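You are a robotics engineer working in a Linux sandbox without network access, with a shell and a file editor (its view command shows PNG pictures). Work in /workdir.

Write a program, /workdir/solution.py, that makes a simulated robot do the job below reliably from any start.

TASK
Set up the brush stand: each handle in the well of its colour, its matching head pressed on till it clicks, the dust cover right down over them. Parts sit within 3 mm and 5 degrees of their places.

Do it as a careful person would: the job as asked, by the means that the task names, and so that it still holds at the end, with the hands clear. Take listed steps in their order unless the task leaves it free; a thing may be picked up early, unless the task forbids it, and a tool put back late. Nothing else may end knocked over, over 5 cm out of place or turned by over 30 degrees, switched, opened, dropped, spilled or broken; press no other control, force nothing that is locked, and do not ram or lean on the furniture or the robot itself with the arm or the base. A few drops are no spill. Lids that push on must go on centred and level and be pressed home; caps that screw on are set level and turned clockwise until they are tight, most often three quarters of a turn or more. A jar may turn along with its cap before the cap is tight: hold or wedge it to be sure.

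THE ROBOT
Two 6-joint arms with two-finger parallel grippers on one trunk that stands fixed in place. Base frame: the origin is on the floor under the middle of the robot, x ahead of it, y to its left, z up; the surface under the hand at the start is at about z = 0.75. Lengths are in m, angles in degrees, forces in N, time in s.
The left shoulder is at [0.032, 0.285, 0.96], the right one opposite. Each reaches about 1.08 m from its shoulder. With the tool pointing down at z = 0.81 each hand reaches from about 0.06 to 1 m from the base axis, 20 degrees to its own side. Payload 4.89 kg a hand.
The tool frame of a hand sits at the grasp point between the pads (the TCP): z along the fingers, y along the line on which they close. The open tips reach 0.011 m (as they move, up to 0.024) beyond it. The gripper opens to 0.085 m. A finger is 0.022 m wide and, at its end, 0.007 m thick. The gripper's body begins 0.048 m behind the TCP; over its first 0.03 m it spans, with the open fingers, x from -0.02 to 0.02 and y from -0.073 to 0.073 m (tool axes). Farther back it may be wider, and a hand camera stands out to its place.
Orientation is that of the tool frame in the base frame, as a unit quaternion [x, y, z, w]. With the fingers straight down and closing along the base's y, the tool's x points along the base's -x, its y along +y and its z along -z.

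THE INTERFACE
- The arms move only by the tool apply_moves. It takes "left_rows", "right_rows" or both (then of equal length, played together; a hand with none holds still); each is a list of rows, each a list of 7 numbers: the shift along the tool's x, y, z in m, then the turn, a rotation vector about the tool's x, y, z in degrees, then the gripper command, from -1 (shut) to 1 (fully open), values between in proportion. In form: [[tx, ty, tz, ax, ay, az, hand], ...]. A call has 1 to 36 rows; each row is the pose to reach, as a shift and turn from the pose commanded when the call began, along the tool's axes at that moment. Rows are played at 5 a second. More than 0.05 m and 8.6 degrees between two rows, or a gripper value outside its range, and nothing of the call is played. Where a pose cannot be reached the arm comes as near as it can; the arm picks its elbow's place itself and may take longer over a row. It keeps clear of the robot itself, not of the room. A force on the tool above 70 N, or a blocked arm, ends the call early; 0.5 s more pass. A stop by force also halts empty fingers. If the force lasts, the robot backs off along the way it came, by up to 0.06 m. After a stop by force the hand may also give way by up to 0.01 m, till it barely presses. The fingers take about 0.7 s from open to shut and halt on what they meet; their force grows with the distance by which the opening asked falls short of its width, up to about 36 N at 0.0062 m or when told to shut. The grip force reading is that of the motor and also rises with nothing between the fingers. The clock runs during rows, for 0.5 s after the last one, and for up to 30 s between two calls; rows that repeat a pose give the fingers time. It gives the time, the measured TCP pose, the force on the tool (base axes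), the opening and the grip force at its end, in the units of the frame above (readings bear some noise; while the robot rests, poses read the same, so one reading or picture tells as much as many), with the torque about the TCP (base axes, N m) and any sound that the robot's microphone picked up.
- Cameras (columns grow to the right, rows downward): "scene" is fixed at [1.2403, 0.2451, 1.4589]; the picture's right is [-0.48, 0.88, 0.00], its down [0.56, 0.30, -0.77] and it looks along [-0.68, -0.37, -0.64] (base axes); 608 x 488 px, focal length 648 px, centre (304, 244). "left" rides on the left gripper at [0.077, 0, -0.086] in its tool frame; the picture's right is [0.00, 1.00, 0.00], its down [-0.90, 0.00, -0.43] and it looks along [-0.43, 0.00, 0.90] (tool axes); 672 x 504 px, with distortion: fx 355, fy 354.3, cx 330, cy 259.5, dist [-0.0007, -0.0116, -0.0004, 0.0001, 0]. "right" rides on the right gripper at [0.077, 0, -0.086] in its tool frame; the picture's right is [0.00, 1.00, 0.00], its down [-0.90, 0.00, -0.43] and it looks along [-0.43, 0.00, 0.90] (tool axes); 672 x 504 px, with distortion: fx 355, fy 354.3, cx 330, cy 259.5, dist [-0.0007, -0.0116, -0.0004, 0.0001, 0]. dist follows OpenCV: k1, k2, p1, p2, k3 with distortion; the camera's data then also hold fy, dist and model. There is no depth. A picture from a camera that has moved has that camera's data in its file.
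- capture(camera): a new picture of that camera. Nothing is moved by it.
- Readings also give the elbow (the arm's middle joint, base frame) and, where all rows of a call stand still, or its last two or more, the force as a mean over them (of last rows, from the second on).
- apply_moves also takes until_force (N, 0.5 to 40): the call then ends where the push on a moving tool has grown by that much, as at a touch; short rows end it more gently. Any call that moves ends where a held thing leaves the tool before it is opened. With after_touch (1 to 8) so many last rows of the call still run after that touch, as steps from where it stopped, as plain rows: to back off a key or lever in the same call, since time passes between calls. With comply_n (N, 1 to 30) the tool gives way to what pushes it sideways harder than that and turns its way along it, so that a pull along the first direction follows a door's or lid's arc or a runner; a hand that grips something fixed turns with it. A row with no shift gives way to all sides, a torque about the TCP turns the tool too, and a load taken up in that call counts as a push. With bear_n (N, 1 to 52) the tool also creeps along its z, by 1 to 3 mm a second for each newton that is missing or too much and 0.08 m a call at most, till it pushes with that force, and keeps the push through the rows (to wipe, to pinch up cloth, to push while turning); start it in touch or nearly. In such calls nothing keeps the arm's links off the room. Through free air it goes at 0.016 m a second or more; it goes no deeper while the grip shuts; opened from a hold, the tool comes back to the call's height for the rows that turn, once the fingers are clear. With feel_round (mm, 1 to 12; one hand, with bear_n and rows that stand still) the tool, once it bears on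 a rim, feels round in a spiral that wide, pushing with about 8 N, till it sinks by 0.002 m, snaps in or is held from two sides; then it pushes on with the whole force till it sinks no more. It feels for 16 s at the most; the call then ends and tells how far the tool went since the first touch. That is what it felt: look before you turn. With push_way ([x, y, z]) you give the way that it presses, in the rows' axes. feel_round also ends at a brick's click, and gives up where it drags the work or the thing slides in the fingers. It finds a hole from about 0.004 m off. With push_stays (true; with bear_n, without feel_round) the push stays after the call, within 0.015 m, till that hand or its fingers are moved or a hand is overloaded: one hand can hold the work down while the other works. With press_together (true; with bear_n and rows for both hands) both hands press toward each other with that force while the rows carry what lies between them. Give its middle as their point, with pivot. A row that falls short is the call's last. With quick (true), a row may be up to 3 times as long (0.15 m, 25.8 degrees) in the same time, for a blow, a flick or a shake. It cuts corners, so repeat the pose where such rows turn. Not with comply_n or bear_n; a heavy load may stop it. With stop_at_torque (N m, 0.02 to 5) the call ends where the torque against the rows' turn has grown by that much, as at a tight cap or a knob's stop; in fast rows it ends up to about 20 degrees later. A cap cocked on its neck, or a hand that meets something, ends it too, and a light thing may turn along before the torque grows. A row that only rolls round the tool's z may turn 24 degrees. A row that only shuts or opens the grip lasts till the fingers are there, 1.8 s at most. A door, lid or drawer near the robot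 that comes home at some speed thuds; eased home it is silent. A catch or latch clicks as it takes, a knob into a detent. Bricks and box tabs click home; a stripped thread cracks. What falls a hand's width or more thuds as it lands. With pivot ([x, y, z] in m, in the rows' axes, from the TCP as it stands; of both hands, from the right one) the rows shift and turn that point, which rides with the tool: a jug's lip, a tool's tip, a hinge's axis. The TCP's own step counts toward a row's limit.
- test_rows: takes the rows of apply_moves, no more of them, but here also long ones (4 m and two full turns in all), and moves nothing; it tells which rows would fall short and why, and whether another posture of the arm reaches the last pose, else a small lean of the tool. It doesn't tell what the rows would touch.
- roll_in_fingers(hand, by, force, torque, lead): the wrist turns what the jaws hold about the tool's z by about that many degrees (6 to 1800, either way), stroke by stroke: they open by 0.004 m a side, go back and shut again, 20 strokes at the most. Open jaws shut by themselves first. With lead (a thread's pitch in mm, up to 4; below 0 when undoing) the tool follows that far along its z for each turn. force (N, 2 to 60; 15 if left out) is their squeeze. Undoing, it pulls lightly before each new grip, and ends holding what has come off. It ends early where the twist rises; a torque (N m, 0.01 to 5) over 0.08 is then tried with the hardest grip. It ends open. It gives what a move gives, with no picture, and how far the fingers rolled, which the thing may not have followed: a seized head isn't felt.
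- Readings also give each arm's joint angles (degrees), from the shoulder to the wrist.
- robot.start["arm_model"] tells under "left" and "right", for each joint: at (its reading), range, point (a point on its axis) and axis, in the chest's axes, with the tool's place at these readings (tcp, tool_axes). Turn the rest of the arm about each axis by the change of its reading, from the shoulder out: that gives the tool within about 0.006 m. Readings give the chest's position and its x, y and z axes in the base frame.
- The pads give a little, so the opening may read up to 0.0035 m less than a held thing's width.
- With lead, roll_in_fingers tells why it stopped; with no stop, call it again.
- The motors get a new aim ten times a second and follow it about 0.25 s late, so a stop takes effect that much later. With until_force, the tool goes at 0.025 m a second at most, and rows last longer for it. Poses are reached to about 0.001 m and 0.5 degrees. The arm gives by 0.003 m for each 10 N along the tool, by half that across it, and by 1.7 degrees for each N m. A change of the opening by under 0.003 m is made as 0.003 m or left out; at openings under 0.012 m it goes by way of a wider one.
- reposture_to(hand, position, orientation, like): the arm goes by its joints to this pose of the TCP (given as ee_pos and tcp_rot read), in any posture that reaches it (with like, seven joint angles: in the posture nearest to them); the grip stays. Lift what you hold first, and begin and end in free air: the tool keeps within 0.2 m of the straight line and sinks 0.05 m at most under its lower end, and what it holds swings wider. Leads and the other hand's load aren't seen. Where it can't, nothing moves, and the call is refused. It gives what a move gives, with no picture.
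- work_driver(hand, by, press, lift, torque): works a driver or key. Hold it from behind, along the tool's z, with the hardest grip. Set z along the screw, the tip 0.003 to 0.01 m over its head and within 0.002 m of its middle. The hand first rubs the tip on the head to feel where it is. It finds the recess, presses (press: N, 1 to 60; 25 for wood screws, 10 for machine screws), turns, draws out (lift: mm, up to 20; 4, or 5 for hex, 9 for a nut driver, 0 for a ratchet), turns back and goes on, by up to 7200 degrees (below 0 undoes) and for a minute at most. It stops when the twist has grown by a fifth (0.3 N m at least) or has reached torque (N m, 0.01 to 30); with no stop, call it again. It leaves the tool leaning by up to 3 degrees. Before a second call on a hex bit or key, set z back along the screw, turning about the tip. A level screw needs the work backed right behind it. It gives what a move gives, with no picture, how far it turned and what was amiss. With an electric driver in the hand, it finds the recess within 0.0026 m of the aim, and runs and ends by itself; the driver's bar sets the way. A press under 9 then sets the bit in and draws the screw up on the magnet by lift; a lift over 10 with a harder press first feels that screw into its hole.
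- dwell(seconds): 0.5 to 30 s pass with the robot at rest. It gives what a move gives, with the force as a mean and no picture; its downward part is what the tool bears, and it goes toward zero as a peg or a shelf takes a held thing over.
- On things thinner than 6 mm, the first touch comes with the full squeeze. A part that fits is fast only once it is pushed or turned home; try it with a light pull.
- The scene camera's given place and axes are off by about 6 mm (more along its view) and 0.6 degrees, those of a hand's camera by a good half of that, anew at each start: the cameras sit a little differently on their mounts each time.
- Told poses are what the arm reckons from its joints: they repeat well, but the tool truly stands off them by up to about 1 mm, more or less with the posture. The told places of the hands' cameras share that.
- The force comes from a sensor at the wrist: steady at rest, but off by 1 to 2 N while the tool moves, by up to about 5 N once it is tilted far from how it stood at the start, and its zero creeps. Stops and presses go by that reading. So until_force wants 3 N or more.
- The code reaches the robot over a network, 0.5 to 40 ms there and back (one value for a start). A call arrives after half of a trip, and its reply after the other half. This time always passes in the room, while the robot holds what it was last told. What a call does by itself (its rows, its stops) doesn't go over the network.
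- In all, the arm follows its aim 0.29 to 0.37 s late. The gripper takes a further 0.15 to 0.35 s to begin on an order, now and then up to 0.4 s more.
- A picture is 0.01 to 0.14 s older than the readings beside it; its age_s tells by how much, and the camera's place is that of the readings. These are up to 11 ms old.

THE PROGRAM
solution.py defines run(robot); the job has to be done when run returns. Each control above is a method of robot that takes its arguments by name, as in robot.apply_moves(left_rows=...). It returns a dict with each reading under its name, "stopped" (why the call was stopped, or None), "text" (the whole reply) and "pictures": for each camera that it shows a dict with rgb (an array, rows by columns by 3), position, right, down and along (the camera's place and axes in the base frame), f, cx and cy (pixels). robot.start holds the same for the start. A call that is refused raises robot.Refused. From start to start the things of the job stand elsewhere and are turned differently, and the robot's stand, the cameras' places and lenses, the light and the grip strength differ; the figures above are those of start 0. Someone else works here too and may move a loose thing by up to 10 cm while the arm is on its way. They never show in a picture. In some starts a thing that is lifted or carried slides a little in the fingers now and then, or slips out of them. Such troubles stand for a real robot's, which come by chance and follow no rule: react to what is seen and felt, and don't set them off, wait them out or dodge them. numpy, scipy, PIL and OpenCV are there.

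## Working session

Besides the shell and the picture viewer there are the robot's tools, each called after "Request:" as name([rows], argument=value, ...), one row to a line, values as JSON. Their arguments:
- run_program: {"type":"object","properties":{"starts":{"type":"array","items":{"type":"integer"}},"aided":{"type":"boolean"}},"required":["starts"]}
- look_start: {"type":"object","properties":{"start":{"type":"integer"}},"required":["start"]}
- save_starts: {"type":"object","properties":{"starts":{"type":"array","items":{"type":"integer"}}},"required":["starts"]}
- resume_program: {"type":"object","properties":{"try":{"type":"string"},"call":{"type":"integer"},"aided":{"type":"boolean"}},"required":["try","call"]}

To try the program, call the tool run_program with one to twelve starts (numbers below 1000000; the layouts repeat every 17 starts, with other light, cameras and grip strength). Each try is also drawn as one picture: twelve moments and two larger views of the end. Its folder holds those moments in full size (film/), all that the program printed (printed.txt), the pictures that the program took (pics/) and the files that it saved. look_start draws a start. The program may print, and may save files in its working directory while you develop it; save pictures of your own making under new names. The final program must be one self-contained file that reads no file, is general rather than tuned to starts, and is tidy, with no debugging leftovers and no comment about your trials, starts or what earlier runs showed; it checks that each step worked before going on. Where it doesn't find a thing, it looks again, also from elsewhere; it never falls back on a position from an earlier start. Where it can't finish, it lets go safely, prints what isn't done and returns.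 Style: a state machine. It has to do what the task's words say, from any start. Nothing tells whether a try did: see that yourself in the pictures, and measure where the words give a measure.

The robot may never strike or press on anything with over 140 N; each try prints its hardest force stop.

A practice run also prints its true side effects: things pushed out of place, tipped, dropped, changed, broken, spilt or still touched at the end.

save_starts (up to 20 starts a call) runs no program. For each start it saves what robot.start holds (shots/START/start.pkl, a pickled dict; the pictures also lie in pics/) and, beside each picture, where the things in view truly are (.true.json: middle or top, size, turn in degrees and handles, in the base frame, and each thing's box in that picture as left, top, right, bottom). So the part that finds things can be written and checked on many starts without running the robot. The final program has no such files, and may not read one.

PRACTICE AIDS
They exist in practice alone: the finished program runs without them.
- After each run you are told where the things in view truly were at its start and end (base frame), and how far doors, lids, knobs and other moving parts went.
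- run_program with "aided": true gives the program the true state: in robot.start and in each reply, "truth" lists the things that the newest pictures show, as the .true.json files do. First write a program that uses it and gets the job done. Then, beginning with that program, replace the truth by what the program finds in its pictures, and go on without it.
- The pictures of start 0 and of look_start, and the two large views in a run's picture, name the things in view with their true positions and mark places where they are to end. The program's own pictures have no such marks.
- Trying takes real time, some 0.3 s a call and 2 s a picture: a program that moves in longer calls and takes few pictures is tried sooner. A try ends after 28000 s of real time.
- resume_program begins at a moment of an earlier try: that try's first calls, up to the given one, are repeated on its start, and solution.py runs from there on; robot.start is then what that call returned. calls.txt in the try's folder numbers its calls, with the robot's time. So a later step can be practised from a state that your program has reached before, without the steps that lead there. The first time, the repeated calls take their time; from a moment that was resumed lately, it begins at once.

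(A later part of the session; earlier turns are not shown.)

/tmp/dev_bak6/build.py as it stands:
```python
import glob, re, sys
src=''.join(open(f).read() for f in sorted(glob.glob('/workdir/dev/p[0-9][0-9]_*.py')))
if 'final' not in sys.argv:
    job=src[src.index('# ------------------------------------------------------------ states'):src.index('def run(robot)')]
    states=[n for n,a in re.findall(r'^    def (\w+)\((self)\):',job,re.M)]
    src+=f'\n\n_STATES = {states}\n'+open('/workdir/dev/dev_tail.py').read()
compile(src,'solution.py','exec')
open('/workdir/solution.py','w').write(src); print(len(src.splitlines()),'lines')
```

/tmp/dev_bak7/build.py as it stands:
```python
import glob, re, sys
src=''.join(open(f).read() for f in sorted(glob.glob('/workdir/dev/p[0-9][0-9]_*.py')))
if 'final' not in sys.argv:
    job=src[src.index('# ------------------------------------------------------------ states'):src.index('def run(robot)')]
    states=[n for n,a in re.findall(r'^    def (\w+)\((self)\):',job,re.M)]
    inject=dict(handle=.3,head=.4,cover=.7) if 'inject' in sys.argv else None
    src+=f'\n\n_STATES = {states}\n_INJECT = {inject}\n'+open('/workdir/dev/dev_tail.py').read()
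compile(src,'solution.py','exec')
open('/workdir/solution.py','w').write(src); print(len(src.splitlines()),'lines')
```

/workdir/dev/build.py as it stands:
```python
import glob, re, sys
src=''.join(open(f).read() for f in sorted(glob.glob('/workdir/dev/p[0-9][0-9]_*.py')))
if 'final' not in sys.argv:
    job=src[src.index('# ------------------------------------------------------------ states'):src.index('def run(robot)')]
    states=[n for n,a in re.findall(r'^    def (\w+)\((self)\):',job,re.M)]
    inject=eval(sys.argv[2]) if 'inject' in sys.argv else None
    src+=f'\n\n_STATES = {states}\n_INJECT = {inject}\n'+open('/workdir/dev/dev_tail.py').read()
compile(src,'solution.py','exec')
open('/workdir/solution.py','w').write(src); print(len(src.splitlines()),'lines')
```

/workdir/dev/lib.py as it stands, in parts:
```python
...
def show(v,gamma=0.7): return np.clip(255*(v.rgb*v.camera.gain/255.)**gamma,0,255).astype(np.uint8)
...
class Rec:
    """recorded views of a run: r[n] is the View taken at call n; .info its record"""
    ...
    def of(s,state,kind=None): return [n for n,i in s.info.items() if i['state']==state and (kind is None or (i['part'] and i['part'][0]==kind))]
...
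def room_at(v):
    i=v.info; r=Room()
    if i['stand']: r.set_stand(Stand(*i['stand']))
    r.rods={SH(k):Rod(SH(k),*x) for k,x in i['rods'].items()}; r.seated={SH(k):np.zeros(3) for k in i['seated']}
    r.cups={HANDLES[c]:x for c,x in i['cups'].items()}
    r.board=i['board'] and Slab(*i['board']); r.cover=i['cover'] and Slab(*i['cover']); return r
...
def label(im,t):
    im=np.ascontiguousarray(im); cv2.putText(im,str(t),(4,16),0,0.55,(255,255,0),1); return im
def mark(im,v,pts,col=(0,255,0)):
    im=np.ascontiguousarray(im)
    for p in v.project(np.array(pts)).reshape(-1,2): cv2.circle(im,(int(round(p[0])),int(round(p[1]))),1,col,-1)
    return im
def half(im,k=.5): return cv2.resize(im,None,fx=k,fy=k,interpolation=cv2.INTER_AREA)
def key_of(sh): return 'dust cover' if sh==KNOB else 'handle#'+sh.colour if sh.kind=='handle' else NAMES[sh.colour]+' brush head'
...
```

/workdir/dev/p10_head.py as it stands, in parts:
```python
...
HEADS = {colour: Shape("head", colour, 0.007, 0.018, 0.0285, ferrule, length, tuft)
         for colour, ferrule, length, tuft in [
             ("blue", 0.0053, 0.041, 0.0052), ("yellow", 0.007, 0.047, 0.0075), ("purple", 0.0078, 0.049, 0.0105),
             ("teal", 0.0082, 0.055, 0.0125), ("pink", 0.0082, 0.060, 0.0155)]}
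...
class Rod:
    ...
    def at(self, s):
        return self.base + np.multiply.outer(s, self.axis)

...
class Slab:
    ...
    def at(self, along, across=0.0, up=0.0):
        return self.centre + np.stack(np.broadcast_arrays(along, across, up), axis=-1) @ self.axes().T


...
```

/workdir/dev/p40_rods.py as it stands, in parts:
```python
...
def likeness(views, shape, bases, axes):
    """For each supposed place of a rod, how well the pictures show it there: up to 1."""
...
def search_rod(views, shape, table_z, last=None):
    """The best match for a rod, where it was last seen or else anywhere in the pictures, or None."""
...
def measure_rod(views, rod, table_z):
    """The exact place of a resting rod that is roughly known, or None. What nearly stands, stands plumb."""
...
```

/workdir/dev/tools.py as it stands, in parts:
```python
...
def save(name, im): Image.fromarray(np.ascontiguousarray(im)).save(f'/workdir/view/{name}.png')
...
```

Request:
run_program(starts=[1030,1031,1032,1033,1034,1035,1036,1037], aided=true)

```text
start 1030: the program ran to its end; ended at 670 s after 408 calls; force stops 0; side effects: bs teal handle on the floor; picture: runs/020_start1030/film.png
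truly, at the start (base frame, m): brush stand middle [0.732, -0.059, 0.771], turned -43.0 degrees; brush handle middle [0.679, 0.157, 0.801], turned 95.0 degrees; brush handle middle [0.669, 0.283, 0.801], turned 95.0 degrees; brush handle middle [0.683, 0.115, 0.801], turned 95.0 degrees; brush handle middle [0.676, 0.199, 0.801], turned 95.0 degrees; brush handle middle [0.672, 0.241, 0.801], turned 95.0 degrees; dust cover middle [0.766, 0.206, 0.843], turned 95.0 degrees; powder brush head middle [0.705, -0.295, 0.788], turned 78.0 degrees; blusher brush head middle [0.679, -0.418, 0.785], turned 78.0 degrees; contour brush head middle [0.696, -0.336, 0.782], turned 78.0 degrees; blending brush head middle [0.714, -0.253, 0.781], turned 78.0 degrees; shader brush head middle [0.688, -0.377, 0.778], turned 78.0 degrees; brush head board middle [0.696, -0.336, 0.758], turned -102.0 degrees; brush pot middle [0.915, -0.225, 0.798], turned -90.0 degrees; handle board middle [0.726, 0.203, 0.765], turned -85.0 degrees; lipstick cap middle [1.015, -0.215, 0.8], turned -73.0 degrees
truly, at the end (base frame, m): brush stand middle [0.732, -0.059, 0.771], turned -43.0 degrees; brush handle middle [0.677, -0.007, 0.805], turned 132.0 degrees; brush handle middle [0.538, -0.296, 0.007], turned 166.0 degrees; brush handle middle [0.732, -0.059, 0.805], turned 133.0 degrees; brush handle middle [0.76, -0.085, 0.805], turned 141.0 degrees; brush handle middle [0.787, -0.112, 0.805], turned 133.0 degrees; dust cover middle [0.766, 0.206, 0.843], turned 95.0 degrees; powder brush head middle [0.705, -0.295, 0.788], turned 78.0 degrees; blusher brush head middle [0.679, -0.418, 0.785], turned 78.0 degrees; contour brush head middle [0.696, -0.336, 0.782], turned 78.0 degrees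; blending brush head middle [0.714, -0.253, 0.781], turned 78.0 degrees; shader brush head middle [0.688, -0.377, 0.778], turned 78.0 degrees; brush head board middle [0.696, -0.336, 0.758], turned -102.0 degrees; pencil drawer middle [0.65, -0.609, 0.691], slid to 0.068 (shut 0.0, open 0.19); eyebrow pencil cap middle [0.755, -0.623, 0.755], turned 54.0 degrees
truly, parts that move: pencil drawer slides from 0 (shut) to 190 (open) mm: 68 at the start, 68 to 68 on the way, 68 at the end; top desk drawer slides from 0 (shut) to 343 (open) mm: 0 at the start, 0 to 0 on the way, 0 at the end; spray bottle trigger turns from 0 (shut) to 20 (open) degrees: -0 at the start, -0 to -0 on the way, -0 at the end
Not in place: teal handle, blue head, yellow head, purple head, teal head, pink head, dust cover

start 1031: the program ran to its end; ended at 906 s after 492 calls; force stops 0; side effects: bs cover on the floor; picture: runs/020_start1031/film.png
truly, at the start (base frame, m): brush stand middle [0.865, -0.017, 0.771], turned 107.0 degrees; brush handle middle [0.742, 0.23, 0.801], turned 89.0 degrees; brush handle middle [0.743, 0.356, 0.801], turned 89.0 degrees; brush handle middle [0.741, 0.188, 0.801], turned 89.0 degrees; brush handle middle [0.742, 0.272, 0.801], turned 89.0 degrees; brush handle middle [0.743, 0.314, 0.801], turned 89.0 degrees; dust cover middle [0.832, 0.271, 0.843], turned 89.0 degrees; powder brush head middle [0.734, -0.277, 0.762], turned -94.0 degrees; blusher brush head middle [0.747, -0.422, 0.76], turned 29.0 degrees; contour brush head middle [0.808, -0.3, 0.782], turned 105.0 degrees; blending brush head middle [0.826, -0.201, 0.757], turned 20.0 degrees; shader brush head middle [0.775, -0.366, 0.757], turned 81.0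 degrees; brush head board middle [0.808, -0.3, 0.758], turned -75.0 degrees; brush pot middle [1.015, -0.175, 0.798], turned -90.0 degrees; eyebrow pencil cap middle [0.855, -0.573, 0.755], turned 54.0 degrees; handle board middle [0.792, 0.271, 0.765], turned -91.0 degrees
truly, at the end (base frame, m): brush stand middle [0.865, -0.017, 0.771], turned 107.0 degrees; brush handle middle [0.887, -0.09, 0.805], turned 96.0 degrees; brush handle middle [0.876, -0.054, 0.805], turned 55.0 degrees; brush handle middle [0.865, -0.017, 0.805], turned 96.0 degrees; brush handle middle [0.854, 0.019, 0.805], turned 87.0 degrees; brush handle middle [0.844, 0.056, 0.805], turned 88.0 degrees; dust cover middle [0.687, -0.03, 0.03], turned 32.0 degrees; powder brush head middle [0.887, -0.09, 0.87], turned -134.0 degrees; blusher brush head middle [0.876, -0.054, 0.867], turned -59.0 degrees; contour brush head middle [0.865, -0.017, 0.865], turned 121.0 degrees; blending brush head middle [0.854, 0.019, 0.863], turned -173.0 degrees; shader brush head middle [0.844, 0.056, 0.861], turned 1.0 degrees
truly, parts that move: spray bottle trigger turns from 0 (shut) to 20 (open) degrees: -0 at the start, -0 to -0 on the way, -0 at the end; top desk drawer slides from 0 (shut) to 343 (open) mm: 0 at the start, 0 to 0 on the way, 0 at the end; pencil drawer slides from 0 (shut) to 190 (open) mm: 68 at the start, 68 to 68 on the way, 68 at the end
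Not in place: dust cover

start 1032: the program ran to its end; ended at 286 s after 154 calls; force stops 0; side effects: none; picture: runs/020_start1032/film.png
truly, at the start (base frame, m): brush stand middle [0.89, -0.021, 0.771], turned -91.0 degrees; brush handle middle [0.843, 0.227, 0.801], turned 86.0 degrees; brush handle middle [0.852, 0.353, 0.801], turned 86.0 degrees; brush handle middle [0.84, 0.186, 0.801], turned 86.0 degrees; brush handle middle [0.846, 0.269, 0.801], turned 86.0 degrees; brush handle middle [0.849, 0.311, 0.801], turned 86.0 degrees; dust cover middle [0.936, 0.263, 0.843], turned 86.0 degrees; powder brush head middle [0.859, -0.224, 0.788], turned 98.0 degrees; blusher brush head middle [0.827, -0.342, 0.766], turned -143.0 degrees; contour brush head middle [0.865, -0.266, 0.782], turned 98.0 degrees; blending brush head middle [0.853, -0.183, 0.781], turned 98.0 degrees; shader brush head middle [0.871, -0.308, 0.778], turned 98.0 degrees; brush head board middle [0.865, -0.266, 0.758], turned -82.0 degrees; handle board middle [0.896, 0.266, 0.765], turned -94.0 degrees
truly, at the end (base frame, m): brush stand middle [0.89, -0.021, 0.771], turned -91.0 degrees; brush handle middle [0.891, 0.056, 0.805], turned 56.0 degrees; brush handle middle [0.891, 0.017, 0.805], turned 86.0 degrees; brush handle middle [0.89, -0.021, 0.805], turned 66.0 degrees; brush handle middle [0.846, 0.269, 0.801], turned 86.0 degrees; brush handle middle [0.888, -0.097, 0.805], turned 86.0 degrees; dust cover middle [0.936, 0.263, 0.843], turned 86.0 degrees; powder brush head middle [0.859, -0.224, 0.788], turned 98.0 degrees; blusher brush head middle [0.827, -0.342, 0.766], turned -143.0 degrees; contour brush head middle [0.865,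 -0.266, 0.782], turned 98.0 degrees; blending brush head middle [0.853, -0.183, 0.781], turned 98.0 degrees; shader brush head middle [0.871, -0.308, 0.778], turned 98.0 degrees
truly, parts that move: top desk drawer slides from 0 (shut) to 343 (open) mm: 0 at the start, 0 to 0 on the way, 0 at the end; pencil drawer slides from 0 (shut) to 190 (open) mm: 68 at the start, 68 to 68 on the way, 68 at the end
Not in place: yellow handle, blue head, yellow head, purple head, teal head, pink head, dust cover

start 1033: the program ran to its end; ended at 393 s after 214 calls; force stops 0; side effects: none; picture: runs/020_start1033/film.png
truly, at the start (base frame, m): brush stand middle [0.783, -0.062, 0.771], turned -93.0 degrees; brush handle middle [0.691, 0.168, 0.801], turned 83.0 degrees; brush handle middle [0.705, 0.293, 0.801], turned 83.0 degrees; brush handle middle [0.686, 0.126, 0.801], turned 83.0 degrees; brush handle middle [0.696, 0.209, 0.801], turned 83.0 degrees; brush handle middle [0.7, 0.251, 0.801], turned 83.0 degrees; dust cover middle [0.785, 0.199, 0.843], turned 83.0 degrees; powder brush head middle [0.668, -0.289, 0.788], turned 83.0 degrees; blusher brush head middle [0.653, -0.414, 0.785], turned 83.0 degrees; contour brush head middle [0.663, -0.331, 0.782], turned 83.0 degrees; blending brush head middle [0.722, -0.2, 0.757], turned 19.0 degrees; shader brush head middle [0.729, -0.335, 0.757], turned 149.0 degrees; handle board middle [0.745, 0.204, 0.765], turned -97.0 degrees; brush head board middle [0.663, -0.331, 0.758], turned -97.0 degrees
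truly, at the end (base frame, m): brush stand middle [0.783, -0.062, 0.771], turned -93.0 degrees; brush handle middle [0.788, 0.014, 0.805], turned 83.0 degrees; brush handle middle [0.785, -0.024, 0.805], turned 83.0 degrees; brush handle middle [0.783, -0.062, 0.805], turned 83.0 degrees; brush handle middle [0.793, -0.214, 0.757], turned 176.0 degrees; brush handle middle [0.778, -0.138, 0.805], turned 91.0 degrees; dust cover middle [0.785, 0.199, 0.843], turned 83.0 degrees; powder brush head middle [0.668, -0.289, 0.788], turned 83.0 degrees; blusher brush head middle [0.653, -0.414, 0.785], turned 83.0 degrees; contour brush head middle [0.663, -0.331, 0.782], turned 83.0 degrees; blending brush head middle [0.722, -0.2, 0.757], turned 19.0 degrees; shader brush head middle [0.729, -0.335, 0.757], turned 149.0 degrees; brush head board middle [0.663, -0.331, 0.758], turned -97.0 degrees; pencil drawer middle [0.65, -0.609, 0.691], slid to 0.068 (shut 0.0, open 0.19); eyebrow pencil cap middle [0.755, -0.623, 0.755], turned 54.0 degrees
truly, parts that move: pencil drawer slides from 0 (shut) to 190 (open) mm: 68 at the start, 68 to 68 on the way, 68 at the end
Not in place: yellow handle, blue head, yellow head, purple head, teal head, pink head, dust cover

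start 1034: the program ran to its end; ended at 908 s after 474 calls; force stops 0; side effects: none; picture: runs/020_start1034/film.png
truly, at the start (base frame, m): brush stand middle [0.832, -0.09, 0.771], turned -25.0 degrees; brush handle middle [0.789, 0.135, 0.801], turned 94.0 degrees; brush handle middle [0.779, 0.26, 0.801], turned 94.0 degrees; brush handle middle [0.792, 0.093, 0.801], turned 94.0 degrees; brush handle middle [0.786, 0.176, 0.801], turned 94.0 degrees; brush handle middle [0.782, 0.218, 0.801], turned 94.0 degrees; dust cover middle [0.875, 0.183, 0.843], turned 94.0 degrees; powder brush head middle [0.807, -0.274, 0.788], turned 74.0 degrees; blusher brush head middle [0.823, -0.464, 0.76], turned 137.0 degrees; contour brush head middle [0.795, -0.315, 0.782], turned 74.0 degrees; blending brush head middle [0.818, -0.234, 0.781], turned 74.0 degrees; shader brush head middle [0.782, -0.391, 0.765], turned -160.0 degrees; brush head board middle [0.795, -0.315, 0.758], turned -106.0 degrees; handle board middle [0.836, 0.18, 0.765], turned -86.0 degrees
truly, at the end (base frame, m): brush stand middle [0.832, -0.09, 0.771], turned -25.0 degrees; brush handle middle [0.762, -0.058, 0.806], turned 143.0 degrees; brush handle middle [0.796, -0.075, 0.806], turned 166.0 degrees; brush handle middle [0.83, -0.091, 0.806], turned 142.0 degrees; brush handle middle [0.865, -0.107, 0.806], turned 166.0 degrees; brush handle middle [0.902, -0.123, 0.807], turned 53.0 degrees; dust cover middle [0.791, -0.126, 0.9], turned 155.0 degrees; powder brush head middle [0.756, -0.061, 0.87], turned 117.0 degrees; blusher brush head middle [0.792, -0.079, 0.868], turned 4.0 degrees; contour brush head middle [0.825, -0.095, 0.865], turned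 131.0 degrees; blending brush head middle [0.858, -0.112, 0.864], turned 167.0 degrees; shader brush head middle [0.905, -0.125, 0.862], turned -36.0 degrees
truly, parts that move: top desk drawer slides from 0 (shut) to 343 (open) mm: 0 at the start, 0 to 0 on the way, 0 at the end; pencil drawer slides from 0 (shut) to 190 (open) mm: 68 at the start, 68 to 68 on the way, 68 at the end; spray bottle trigger turns from 0 (shut) to 20 (open) degrees: -0 at the start, -0 to -0 on the way, -0 at the end
Not in place: dust cover

start 1035: the program ran to its end; ended at 569 s after 277 calls; force stops 0; side effects: none; picture: runs/020_start1035/film.png
truly, at the start (base frame, m): brush stand middle [0.881, -0.139, 0.771], turned -89.0 degrees; brush handle middle [0.788, 0.108, 0.801], turned 107.0 degrees; brush handle middle [0.752, 0.228, 0.801], turned 107.0 degrees; brush handle middle [0.8, 0.067, 0.801], turned 107.0 degrees; brush handle middle [0.776, 0.148, 0.801], turned 107.0 degrees; brush handle middle [0.764, 0.188, 0.801], turned 107.0 degrees; dust cover middle [0.862, 0.174, 0.843], turned 107.0 degrees; powder brush head middle [0.808, -0.312, 0.768], turned -152.0 degrees; blusher brush head middle [0.797, -0.485, 0.785], turned 70.0 degrees; contour brush head middle [0.825, -0.406, 0.782], turned 70.0 degrees; blending brush head middle [0.785, -0.26, 0.757], turned 112.0 degrees; shader brush head middle [0.811, -0.445, 0.778], turned 70.0 degrees; handle board middle [0.824, 0.162, 0.765], turned -73.0 degrees
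truly, at the end (base frame, m): brush stand middle [0.881, -0.139, 0.771], turned -89.0 degrees; brush handle middle [0.88, -0.063, 0.805], turned 79.0 degrees; brush handle middle [0.881, -0.102, 0.805], turned 107.0 degrees; brush handle middle [0.881, -0.14, 0.805], turned 78.0 degrees; brush handle middle [0.881, -0.178, 0.805], turned 87.0 degrees; brush handle middle [0.883, -0.216, 0.805], turned 94.0 degrees; dust cover middle [0.882, -0.14, 0.847], turned 91.0 degrees; powder brush head middle [0.88, -0.063, 0.87], turned -167.0 degrees; blusher brush head middle [0.881, -0.102, 0.867], turned 100.0 degrees; contour brush head middle [0.881, -0.14, 0.865], turned 71.0 degrees; blending brush head middle [0.882, -0.178, 0.864], turned -110.0 degrees; shader brush head middle [0.883, -0.216, 0.86], turned 90.0 degrees
truly, parts that move: spray bottle trigger turns from 0 (shut) to 20 (open) degrees: -0 at the start, -0 to -0 on the way, -0 at the end; pencil drawer slides from 0 (shut) to 190 (open) mm: 68 at the start, 68 to 68 on the way, 68 at the end; top desk drawer slides from 0 (shut) to 343 (open) mm: 0 at the start, 0 to 0 on the way, 0 at the end
The brush stand is set up.

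start 1036: the program ran to its end; ended at 937 s after 464 calls; force stops 0; side effects: none; picture: runs/020_start1036/film.png
truly, at the start (base frame, m): brush stand middle [0.901, -0.212, 0.771], turned -92.0 degrees; brush handle middle [0.784, 0.096, 0.801], turned 84.0 degrees; brush handle middle [0.796, 0.221, 0.801], turned 84.0 degrees; brush handle middle [0.78, 0.054, 0.801], turned 84.0 degrees; brush handle middle [0.788, 0.137, 0.801], turned 84.0 degrees; brush handle middle [0.792, 0.179, 0.801], turned 84.0 degrees; dust cover middle [0.878, 0.129, 0.843], turned 84.0 degrees; powder brush head middle [0.787, -0.335, 0.788], turned 97.0 degrees; blusher brush head middle [0.763, -0.482, 0.767], turned -142.0 degrees; contour brush head middle [0.792, -0.377, 0.782], turned 97.0 degrees; blending brush head middle [0.782, -0.294, 0.781], turned 97.0 degrees; shader brush head middle [0.817, -0.408, 0.766], turned -128.0 degrees; handle board middle [0.838, 0.132, 0.765], turned -96.0 degrees; brush head board middle [0.792, -0.377, 0.758], turned -83.0 degrees
truly, at the end (base frame, m): brush stand middle [0.902, -0.216, 0.771], turned -92.0 degrees; brush handle middle [0.903, -0.14, 0.805], turned 77.0 degrees; brush handle middle [0.902, -0.178, 0.805], turned 77.0 degrees; brush handle middle [0.901, -0.215, 0.805], turned 77.0 degrees; brush handle middle [0.9, -0.254, 0.805], turned 100.0 degrees; brush handle middle [0.899, -0.292, 0.805], turned 99.0 degrees; dust cover middle [0.901, -0.216, 0.847], turned 88.0 degrees; powder brush head middle [0.903, -0.14, 0.87], turned 82.0 degrees; blusher brush head middle [0.902, -0.178, 0.868], turned -163.0 degrees; contour brush head middle [0.901, -0.215, 0.864], turned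 77.0 degrees; blending brush head middle [0.9, -0.254, 0.864], turned 156.0 degrees; shader brush head middle [0.899, -0.292, 0.861], turned 137.0 degrees; brush head board middle [0.792, -0.377, 0.758], turned -83.0 degrees
truly, parts that move: pencil drawer slides from 0 (shut) to 190 (open) mm: 68 at the start, 68 to 68 on the way, 68 at the end
The brush stand is set up.

start 1037: the program ran to its end; ended at 820 s after 447 calls; force stops 0; side effects: bs cover on the floor; picture: runs/020_start1037/film.png
truly, at the start (base frame, m): brush stand middle [0.846, -0.128, 0.771], turned -91.0 degrees; brush handle middle [0.733, 0.1, 0.801], turned 98.0 degrees; brush handle middle [0.715, 0.224, 0.801], turned 98.0 degrees; brush handle middle [0.739, 0.058, 0.801], turned 98.0 degrees; brush handle middle [0.727, 0.141, 0.801], turned 98.0 degrees; brush handle middle [0.721, 0.183, 0.801], turned 98.0 degrees; dust cover middle [0.816, 0.154, 0.843], turned 98.0 degrees; powder brush head middle [0.717, -0.306, 0.788], turned 102.0 degrees; blusher brush head middle [0.743, -0.43, 0.785], turned 102.0 degrees; contour brush head middle [0.726, -0.348, 0.782], turned 102.0 degrees; blending brush head middle [0.708, -0.265, 0.781], turned 102.0 degrees; shader brush head middle [0.734, -0.389, 0.778], turned 102.0 degrees; brush head board middle [0.726, -0.348, 0.758], turned -78.0 degrees; handle board middle [0.777, 0.148, 0.765], turned -82.0 degrees; brush pot middle [0.965, -0.275, 0.798], turned -90.0 degrees
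truly, at the end (base frame, m): brush stand middle [0.846, -0.128, 0.771], turned -91.0 degrees; brush handle middle [0.848, -0.052, 0.805], turned 78.0 degrees; brush handle middle [0.847, -0.09, 0.805], turned 97.0 degrees; brush handle middle [0.846, -0.128, 0.805], turned 78.0 degrees; brush handle middle [0.846, -0.166, 0.805], turned 85.0 degrees; brush handle middle [0.844, -0.204, 0.805], turned 86.0 degrees; dust cover middle [0.752, 0.034, 0.102], turned 114.0 degrees; powder brush head middle [0.848, -0.052, 0.87], turned 86.0 degrees; blusher brush head middle [0.847, -0.09, 0.868], turned 103.0 degrees; contour brush head middle [0.846, -0.128, 0.864], turned 82.0 degrees; blending brush head middle [0.846, -0.166, 0.863], turned 151.0 degrees; shader brush head middle [0.844, -0.204, 0.86], turned 92.0 degrees; brush head board middle [0.726, -0.348, 0.758], turned -78.0 degrees
truly, parts that move: pencil drawer slides from 0 (shut) to 190 (open) mm: 68 at the start, 68 to 68 on the way, 68 at the end; top desk drawer slides from 0 (shut) to 343 (open) mm: 0 at the start, 0 to 0 on the way, 0 at the end; spray bottle trigger turns from 0 (shut) to 20 (open) degrees: -0 at the start, -0 to -0 on the way, -0 at the end
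Not in place: dust cover
```

```bash
cd /workdir/dev && python3 build.py >/dev/null; for s in 1030 1032 1033; do python3 brief.py 020_start$s 34 | cut -c1-175; done
```

```text
== 020_start1030 end calls 408 pics 179 t=670 real 937 cpu 39
[5] t=7 calibrate  r
  cpu 9
[103] t=194 put_in blue handle r
  [108] touch 12.0: stop off seat [-0.  -0.6  1.8] F [ 1.4  0.9 -1.4] w 12.9
[120] t=226 carry teal handle r
  NOTE stand memory shifted by [-78.   26.5   0. ] 4
[122] t=230 refind_stand teal handle r
  stand change [ 79.1 -27.5   0. ] -3.73 err [ 1.2 -0.  -1.1] -0.6
[126] t=236 carry teal handle r
  NOTE stand memory shifted by [-52.2 -15.9   0. ] 4
[128] t=239 put_in teal handle r
  [130] !! Trouble: the teal handle finds no seat
[131] t=249 lay_down teal handle r
  [134] touch 4.0: stop off seat [-77.2 -43.2   3.6] F [0.2 0.5 1.3] w 12.9
  [136]  ['heard: thud']
  [136] TRUE MOVED handle#teal: by [ -37. -159. -758.] to [0.538, -0.296, 0.007] yaw 0.0->166.0 tilt 90->90 tcp [0.574, -0.163, 0.775]
[143] t=276 refind_stand teal handle r
  stand change [52.3 15.7  0. ] -4.20 err [ 1.3 -0.3 -1.1] -0.5
[153] t=288 locate teal handle r
  NOT seen teal handle err [ 36.2 158.5 757.6] tilt 90/90 az -90
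  [159] !! Trouble: the teal handle is not where it was seen
[159] t=298 survey teal handle r
  [221] !! Trouble: not in sight: teal handle
[221] t=391 survey teal handle r
  [283] !! Trouble: not in sight: teal handle
[283] t=483 survey teal handle r
  [345] !! Trouble: not in sight: teal handle
[345] t=574 survey teal handle r
  [407] !! Trouble: not in sight: teal handle
== 020_start1032 end calls 154 pics 62 t=286 real 337 cpu 27
[5] t=7 calibrate  r
  cpu 9
[30] t=51 survey  l
  saw yellow head err [ -6.5 452.2  22.6] tilt 0/0
[113] t=223 roll_out yellow handle r
  [113] !! Trouble: the right hand has no way to take the yellow handle
[117] t=230 roll_out yellow handle r
  [117] !! Trouble: the right hand has no way to take the yellow handle
[121] t=235 roll_out yellow handle r
  [121] !! Trouble: the right hand has no way to take the yellow handle
[125] t=241 roll_out yellow handle r
  [125] !! Trouble: the right hand has no way to take the yellow handle
[129] t=245 roll_out yellow handle r
  [129] !! Trouble: the right hand has no way to take the yellow handle
[133] t=252 roll_out yellow handle r
  [133] !! Trouble: the right hand has no way to take the yellow handle
[137] t=259 roll_out yellow handle r
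  [137] !! Trouble: the right hand has no way to take the yellow handle
[141] t=264 roll_out yellow handle r
  [141] !! Trouble: the right hand has no way to take the yellow handle
[145] t=270 roll_out yellow handle r
  [145] !! Trouble: the right hand has no way to take the yellow handle
[149] t=274 roll_out yellow handle r
  [149] !! Trouble: the right hand has no way to take the yellow handle
[153] t=280 roll_out yellow handle r
  [153] !! Trouble: the right hand has no way to take the yellow handle
== 020_start1033 end calls 214 pics 90 t=393 real 493 cpu 38
[5] t=8 calibrate  r
  cpu 9
[85] t=156 carry yellow handle r
  NOTE stand memory shifted by [-37.7  18.    0. ] -2
[87] t=161 refind_stand yellow handle r
  stand change [ 37.4 -18.7   0. ] 1.91 err [-0.1  0.4  0.2] -0.3
[91] t=167 carry yellow handle r
  NOTE stand memory shifted by [ 10.1 -69.4   0. ] 7
[93] t=170 put_in yellow handle r
  [97] TRUE MOVED handle#yellow: by [ -2. -41. -48.] to [0.793, -0.214, 0.757] yaw 99.0->176.0 tilt 4->90 tcp [0.765, -0.178, 0.869]
[97] t=183 locate blue handle r
  saw blue handle err [-0.1  2.6  0.9] tilt 0/0
[109] t=205 refind_stand blue handle r
  stand change [-10.2  69.4   0. ] -7.32 err [-0.1  0.4  0.2] -0.3
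[135] t=261 inspect teal handle r
  [141] !! Trouble: the yellow handle is not in its place
[153] t=286 roll_out yellow handle r
  [153] !! Trouble: the right hand has no way to take the yellow handle
[159] t=296 roll_out yellow handle r
  [159] !! Trouble: the right hand has no way to take the yellow handle
[165] t=306 roll_out yellow handle r
  [165] !! Trouble: the right hand has no way to take the yellow handle
[171] t=317 roll_out yellow handle r
  [171] !! Trouble: the right hand has no way to take the yellow handle
[177] t=326 roll_out yellow handle r
  [177] !! Trouble: the right hand has no way to take the yellow handle
[183] t=337 roll_out yellow handle r
  [183] !! Trouble: the right hand has no way to take the yellow handle
[189] t=348 roll_out yellow handle r
  [189] !! Trouble: the right hand has no way to take the yellow handle
[195] t=358 roll_out yellow handle r
  [195] !! Trouble: the right hand has no way to take the yellow handle
[201] t=368 roll_out yellow handle r
  [201] !! Trouble: the right hand has no way to take the yellow handle
... 6 more
```

```bash
cd /workdir/dev && for s in 1031 1034 1035 1036 1037; do echo == $s; awk '/ dust cover/{f=1} f' ../runs/020_start$s/log.txt | awk '/locate dust/{g=1} g' | grep -v "touch\|stand change\|recover\|survey" | cut -c1-165 | head -24; done
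```

```text
== 1031
[259] t=535 locate dust cover l
    saw dust cover err [ 1.2  0.4 -1.1] tilt 0/0 yaw 89.2/89.0
[263] t=541 take dust cover l
    saw dust cover err [ 1.1  0.4 -0.8] tilt 0/0 yaw 89.2/89.0
    [268] TRUE in hand: tool [ 0.4 -0.4 -1.2] world [-1.  -0.2  0.8] tilt 0 (thought 0) yaw -0.2
[269] t=552 carry dust cover l
    [270] NOTE injected drop at row 9/28 tcp [0.7724, 0.0886, 0.9987] []
    [271] injected: the held thing left the tool ['heard: thud']
    [271] TRUE in hand: tool [ 560.6 -111.6  681.2] world [ -89.8 -118.3 -876.8] tilt 90 (thought 2) yaw -69.5
    [271] !! Trouble: the dust cover slipped out of the fingers
    [315] !! Trouble: not in sight: dust cover
    [359] !! Trouble: not in sight: dust cover
    [403] !! Trouble: not in sight: dust cover
    [447] !! Trouble: not in sight: dust cover
    [491] !! Trouble: not in sight: dust cover
[491] t=902 give_up dust cover r
end calls 492 pics 192 t=906 real 1394 cpu 48
== 1034
[237] t=481 locate dust cover r
    saw dust cover err [ 0.9  1.  -1.4] tilt 0/0 yaw 94.7/94.0
[241] t=489 take dust cover r
    saw dust cover err [ 0.7  1.1 -1. ] tilt 0/0 yaw 94.8/94.0
    [246] TRUE in hand: tool [ 0.1 -0.3 -1.6] world [-0.9 -0.8  1. ] tilt 0 (thought 0) yaw -0.8
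[247] t=501 carry dust cover r
    [248] NOTE injected drop at row 22/28 tcp [0.8173, -0.1023, 1.095] []
    [249] injected: the held thing left the tool []
    [249] TRUE in hand: tool [97.5 27.5 50.6] world [ -27.5  -33.8 -104.5] tilt 47 (thought 0) yaw 0.4
    [249] TRUE MOVED powder brush head: by [-8. -4.  0.] to [0.757, -0.061, 0.87] yaw 122.0->116.0 tilt 2->8 tcp [0.817, -0.102, 1.095]
    [249] TRUE MOVED blusher brush head: by [-6. -6.  1.] to [0.792, -0.079, 0.868] yaw -3.0->4.0 tilt 0->8 tcp [0.817, -0.102, 1.095]
    [249] TRUE MOVED contour brush head: by [-7. -5.  0.] to [0.825, -0.095, 0.865] yaw 138.0->131.0 tilt 1->11 tcp [0.817, -0.102, 1.095]
    [249] TRUE MOVED blending brush head: by [-9. -6.  1.] to [0.858, -0.112, 0.864] yaw 158.0->166.0 tilt 0->16 tcp [0.817, -0.102, 1.095]
    [249] TRUE MOVED shader brush head: by [ 5. -2.  2.] to [0.905, -0.125, 0.862] yaw -28.0->-35.0 tilt 1->4 tcp [0.817, -0.102, 1.095]
    [249] TRUE MOVED handle#purple: by [-2.  0.  1.] to [0.83, -0.091, 0.806] yaw 148.0->142.0 tilt 0->4 tcp [0.817, -0.102, 1.095]
    [249] TRUE MOVED handle#pink: by [-1.  0.  0.] to [0.762, -0.058, 0.806] yaw 148.0->143.0 tilt 1->4 tcp [0.817, -0.102, 1.095]
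    [249] TRUE MOVED handle#yellow: by [-1.  0.  1.] to [0.865, -0.107, 0.806] yaw 156.0->166.0 tilt 0->4 tcp [0.817, -0.102, 1.095]
    [249] TRUE MOVED handle#blue: by [ 1. -1.  1.] to [0.902, -0.124, 0.807] yaw 61.0->53.0 tilt 0->3 tcp [0.817, -0.102, 1.095]
    [249] TRUE MOVED handle#teal: by [-2. -1.  0.] to [0.796, -0.075, 0.806] yaw 159.0->165.0 tilt 0->3 tcp [0.817, -0.102, 1.095]
    [249] !! Trouble: the dust cover slipped out of the fingers
    saw dust cover err [ 12.6 -23.4 -25.9] tilt 26/47 yaw 139.8/155.0
[281] t=564 locate dust cover l
    NOT seen dust cover err [ 12.6 -23.4 -25.9] tilt 26/47 yaw 139.8/155.0
    [285] !! Trouble: the dust cover is not where it was seen
== 1035
[254] t=510 locate dust cover r
    saw dust cover err [ 0.3 -0.8 -0.4] tilt 0/0 yaw 106.7/107.0
[258] t=518 take dust cover r
    saw dust cover err [ 0.3 -0.7 -0.4] tilt 0/0 yaw 106.8/107.0
    [263] TRUE in hand: tool [-0.3  0.3 -0.2] world [-0.1  0.3  0.4] tilt 0 (thought 0) yaw 0.2
[264] t=530 carry dust cover r
    [265] TRUE in hand: tool [2.1 0.7 2.8] world [-0.3  0.6 -3.5] tilt 0 (thought 0) yaw 0.6
[266] t=536 put_in dust cover r
    [267] TRUE in hand: tool [-0.2  0.6 -0.7] world [-0.4  0.5  0.7] tilt 0 (thought 0) yaw -0.3
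[272] t=560 inspect dust cover r
    saw dust cover err [-0.4 -0.8 -0.7] tilt 0/0 yaw 91.2/91.0
[276] t=564 finish dust cover r
end calls 277 pics 95 t=569 real 884 cpu 43
== 1036
[327] t=642 locate dust cover r
    saw dust cover err [ 0.2 -0.8 -0.8] tilt 0/0 yaw 84.7/84.0
[331] t=650 take dust cover r
    saw dust cover err [ 0.3 -0.9 -0.6] tilt 0/0 yaw 84.7/84.0
    [336] TRUE in hand: tool [-0.1  0.1 -0.6] world [-0.3  0.   0.6] tilt 0 (thought 0) yaw -0.7
[337] t=661 carry dust cover r
    [338] NOTE injected drop at row 19/31 tcp [0.805, -0.2289, 1.0579] []
    [339] injected: the held thing left the tool []
    [339] TRUE in hand: tool [ 50.8 -29.6 119.1] world [  36.5  -16.8 -126.6] tilt 21 (thought 0) yaw 6.7
    [339] TRUE MOVED contour brush head: by [2. 0. 1.] to [0.904, -0.215, 0.865] yaw 76.0->77.0 tilt 1->2 tcp [0.805, -0.229, 1.058]
    [339] TRUE MOVED blending brush head: by [4. 0. 1.] to [0.904, -0.254, 0.864] yaw 149.0->149.0 tilt 2->3 tcp [0.805, -0.229, 1.058]
    [339] TRUE MOVED shader brush head: by [4. 1. 1.] to [0.903, -0.291, 0.861] yaw 136.0->137.0 tilt 1->3 tcp [0.805, -0.229, 1.058]
    [339] TRUE MOVED handle#yellow: by [2. 0. 1.] to [0.902, -0.254, 0.806] yaw 93.0->93.0 tilt 0->2 tcp [0.805, -0.229, 1.058]
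    [339] TRUE MOVED handle#blue: by [2. 0. 1.] to [0.901, -0.292, 0.806] yaw 93.0->99.0 tilt 0->3 tcp [0.805, -0.229, 1.058]
    [339] !! Trouble: the dust cover slipped out of the fingers
    saw dust cover err [-0.8  0.9 -0.2] tilt 22/21 yaw 94.9/95.0
[344] t=676 locate dust cover r
    saw dust cover err [-0.1 -0.1 -0.6] tilt 21/21 yaw 94.9/95.0
[348] t=683 take dust cover r
    saw dust cover err [ 9.5  0.5 -3.4] tilt 13/21 yaw 94.3/95.0
    [352] TRUE MOVED blusher brush head: by [2. 0. 1.] to [0.905, -0.178, 0.868] yaw -164.0->-163.0 tilt 1->2 tcp [0.872, -0.247, 0.927]
    [353] TRUE in hand: tool [ 5.9 -0.2 -5.8] world [-6.  -5.2  2.4] tilt 21 (thought 16) yaw 0.6
    [354] TRUE in hand: tool [ 4.4  0.4 -2. ] world [-4.2 -2.5 -0.2] tilt 19 (thought 16) yaw 0.6
    [354] TRUE MOVED powder brush head: by [-2.  0.  0.] to [0.903, -0.14, 0.87] yaw 81.0->82.0 tilt 1->0 tcp [0.921, -0.253, 1.097]
== 1037
[223] t=461 locate dust cover r
    saw dust cover err [ 1.1 -1.  -0.5] tilt 0/0 yaw 98.2/98.0
[227] t=468 take dust cover r
    saw dust cover err [ 1.1 -1.  -0.5] tilt 0/0 yaw 98.2/98.0
    [232] TRUE in hand: tool [ 0.6  1.  -1.1] world [-1.1  1.   0.5] tilt 0 (thought 0) yaw -0.2
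[233] t=480 carry dust cover r
    [234] NOTE injected drop at row 23/29 tcp [0.8223, -0.1302, 1.0971] ['heard: thud']
    [235] injected: the held thing left the tool ['heard: thud, thud']
    [235] TRUE in hand: tool [601.1 148.5 682.3] world [ -78.2  166.6 -902.8] tilt 90 (thought 0) yaw -13.8
    [235] !! Trouble: the dust cover slipped out of the fingers
    [278] !! Trouble: not in sight: dust cover
    [320] !! Trouble: not in sight: dust cover
    [362] !! Trouble: not in sight: dust cover
    [404] !! Trouble: not in sight: dust cover
    [446] !! Trouble: not in sight: dust cover
[446] t=816 give_up dust cover r
end calls 447 pics 179 t=820 real 1273 cpu 40
```

```bash
cd /workdir/dev && python3 - <<'E'
from lib import *
r=Rec('020_start1032'); ns=r.of('survey'); print(ns, [r.info[n]['hand'] for n in ns])
V=[r[n] for n in ns[:3]]; sh=HEADS['yellow']
rod=search_rod(V,sh,.75); print(rod, [round(float(likeness([v,v],sh,rod.base[None],rod.axis[None])[0]),2) for v in V], likeness(V,sh,rod.base[None],rod.axis[None]))
m=measure_rod(V,rod,.75); print(m)
ims=[label(mark(show(v),v,rod.at(np.linspace(0,.047,10))),v.n) for v in V]
r=Rec('020_start1033'); ns=r.of('locate'); V=[r[n] for n in ns[-3:]]; room=room_at(V[-1])
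for s,x in room.rods.items(): print(s,x.base.round(3).tolist(),x.axis.round(2), V[-1].info['truth'].get(key_of(s),{}).get('centre'))
ims+=[label(mark(show(v),v,np.concatenate([x.at(np.linspace(0,x.shape.length,8)) for x in room.rods.values()])),v.n) for v in V]
save('a',half(np.vstack([np.hstack(ims[:3]),np.hstack(ims[3:])]),.7))
E
```

```text
[32, 34, 36, 39, 41, 43] ['left', 'left', 'left', 'right', 'right', 'right']
Rod(shape=Shape(kind='head', colour='yellow', radius=0.007, body_end=0.018, gold_end=0.0285, gold_radius=0.007, length=0.047, tuft_radius=0.0075), base=array([0.84, 0.27, 0.8 ]), axis=array([0.91, 0.15, 0.38])) [0.51, 0.78, 0.14] [0.56]
Rod(shape=Shape(kind='head', colour='yellow', radius=0.007, body_end=0.018, gold_end=0.0285, gold_radius=0.007, length=0.047, tuft_radius=0.0075), base=array([0.84, 0.27, 0.79]), axis=array([0.66, 0.02, 0.75]))
blue head [0.728, -0.354, 0.76] [ 0.11  0.98 -0.14] [0.729, -0.335, 0.757]
yellow head [0.716, -0.176, 0.757] [ 0.26 -0.96  0.07] [0.722, -0.2, 0.757]
purple head [0.664, -0.33, 0.758] [-0. -0.  1.] [0.663, -0.331, 0.782]
teal head [0.654, -0.413, 0.758] [ 0. -0.  1.] [0.653, -0.414, 0.785]
pink head [0.669, -0.288, 0.758] [-0. -0.  1.] [0.668, -0.289, 0.788]
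yellow handle [0.797, -0.168, 0.757] [-0.09 -1.    0.04] [0.793, -0.214, 0.757]
```

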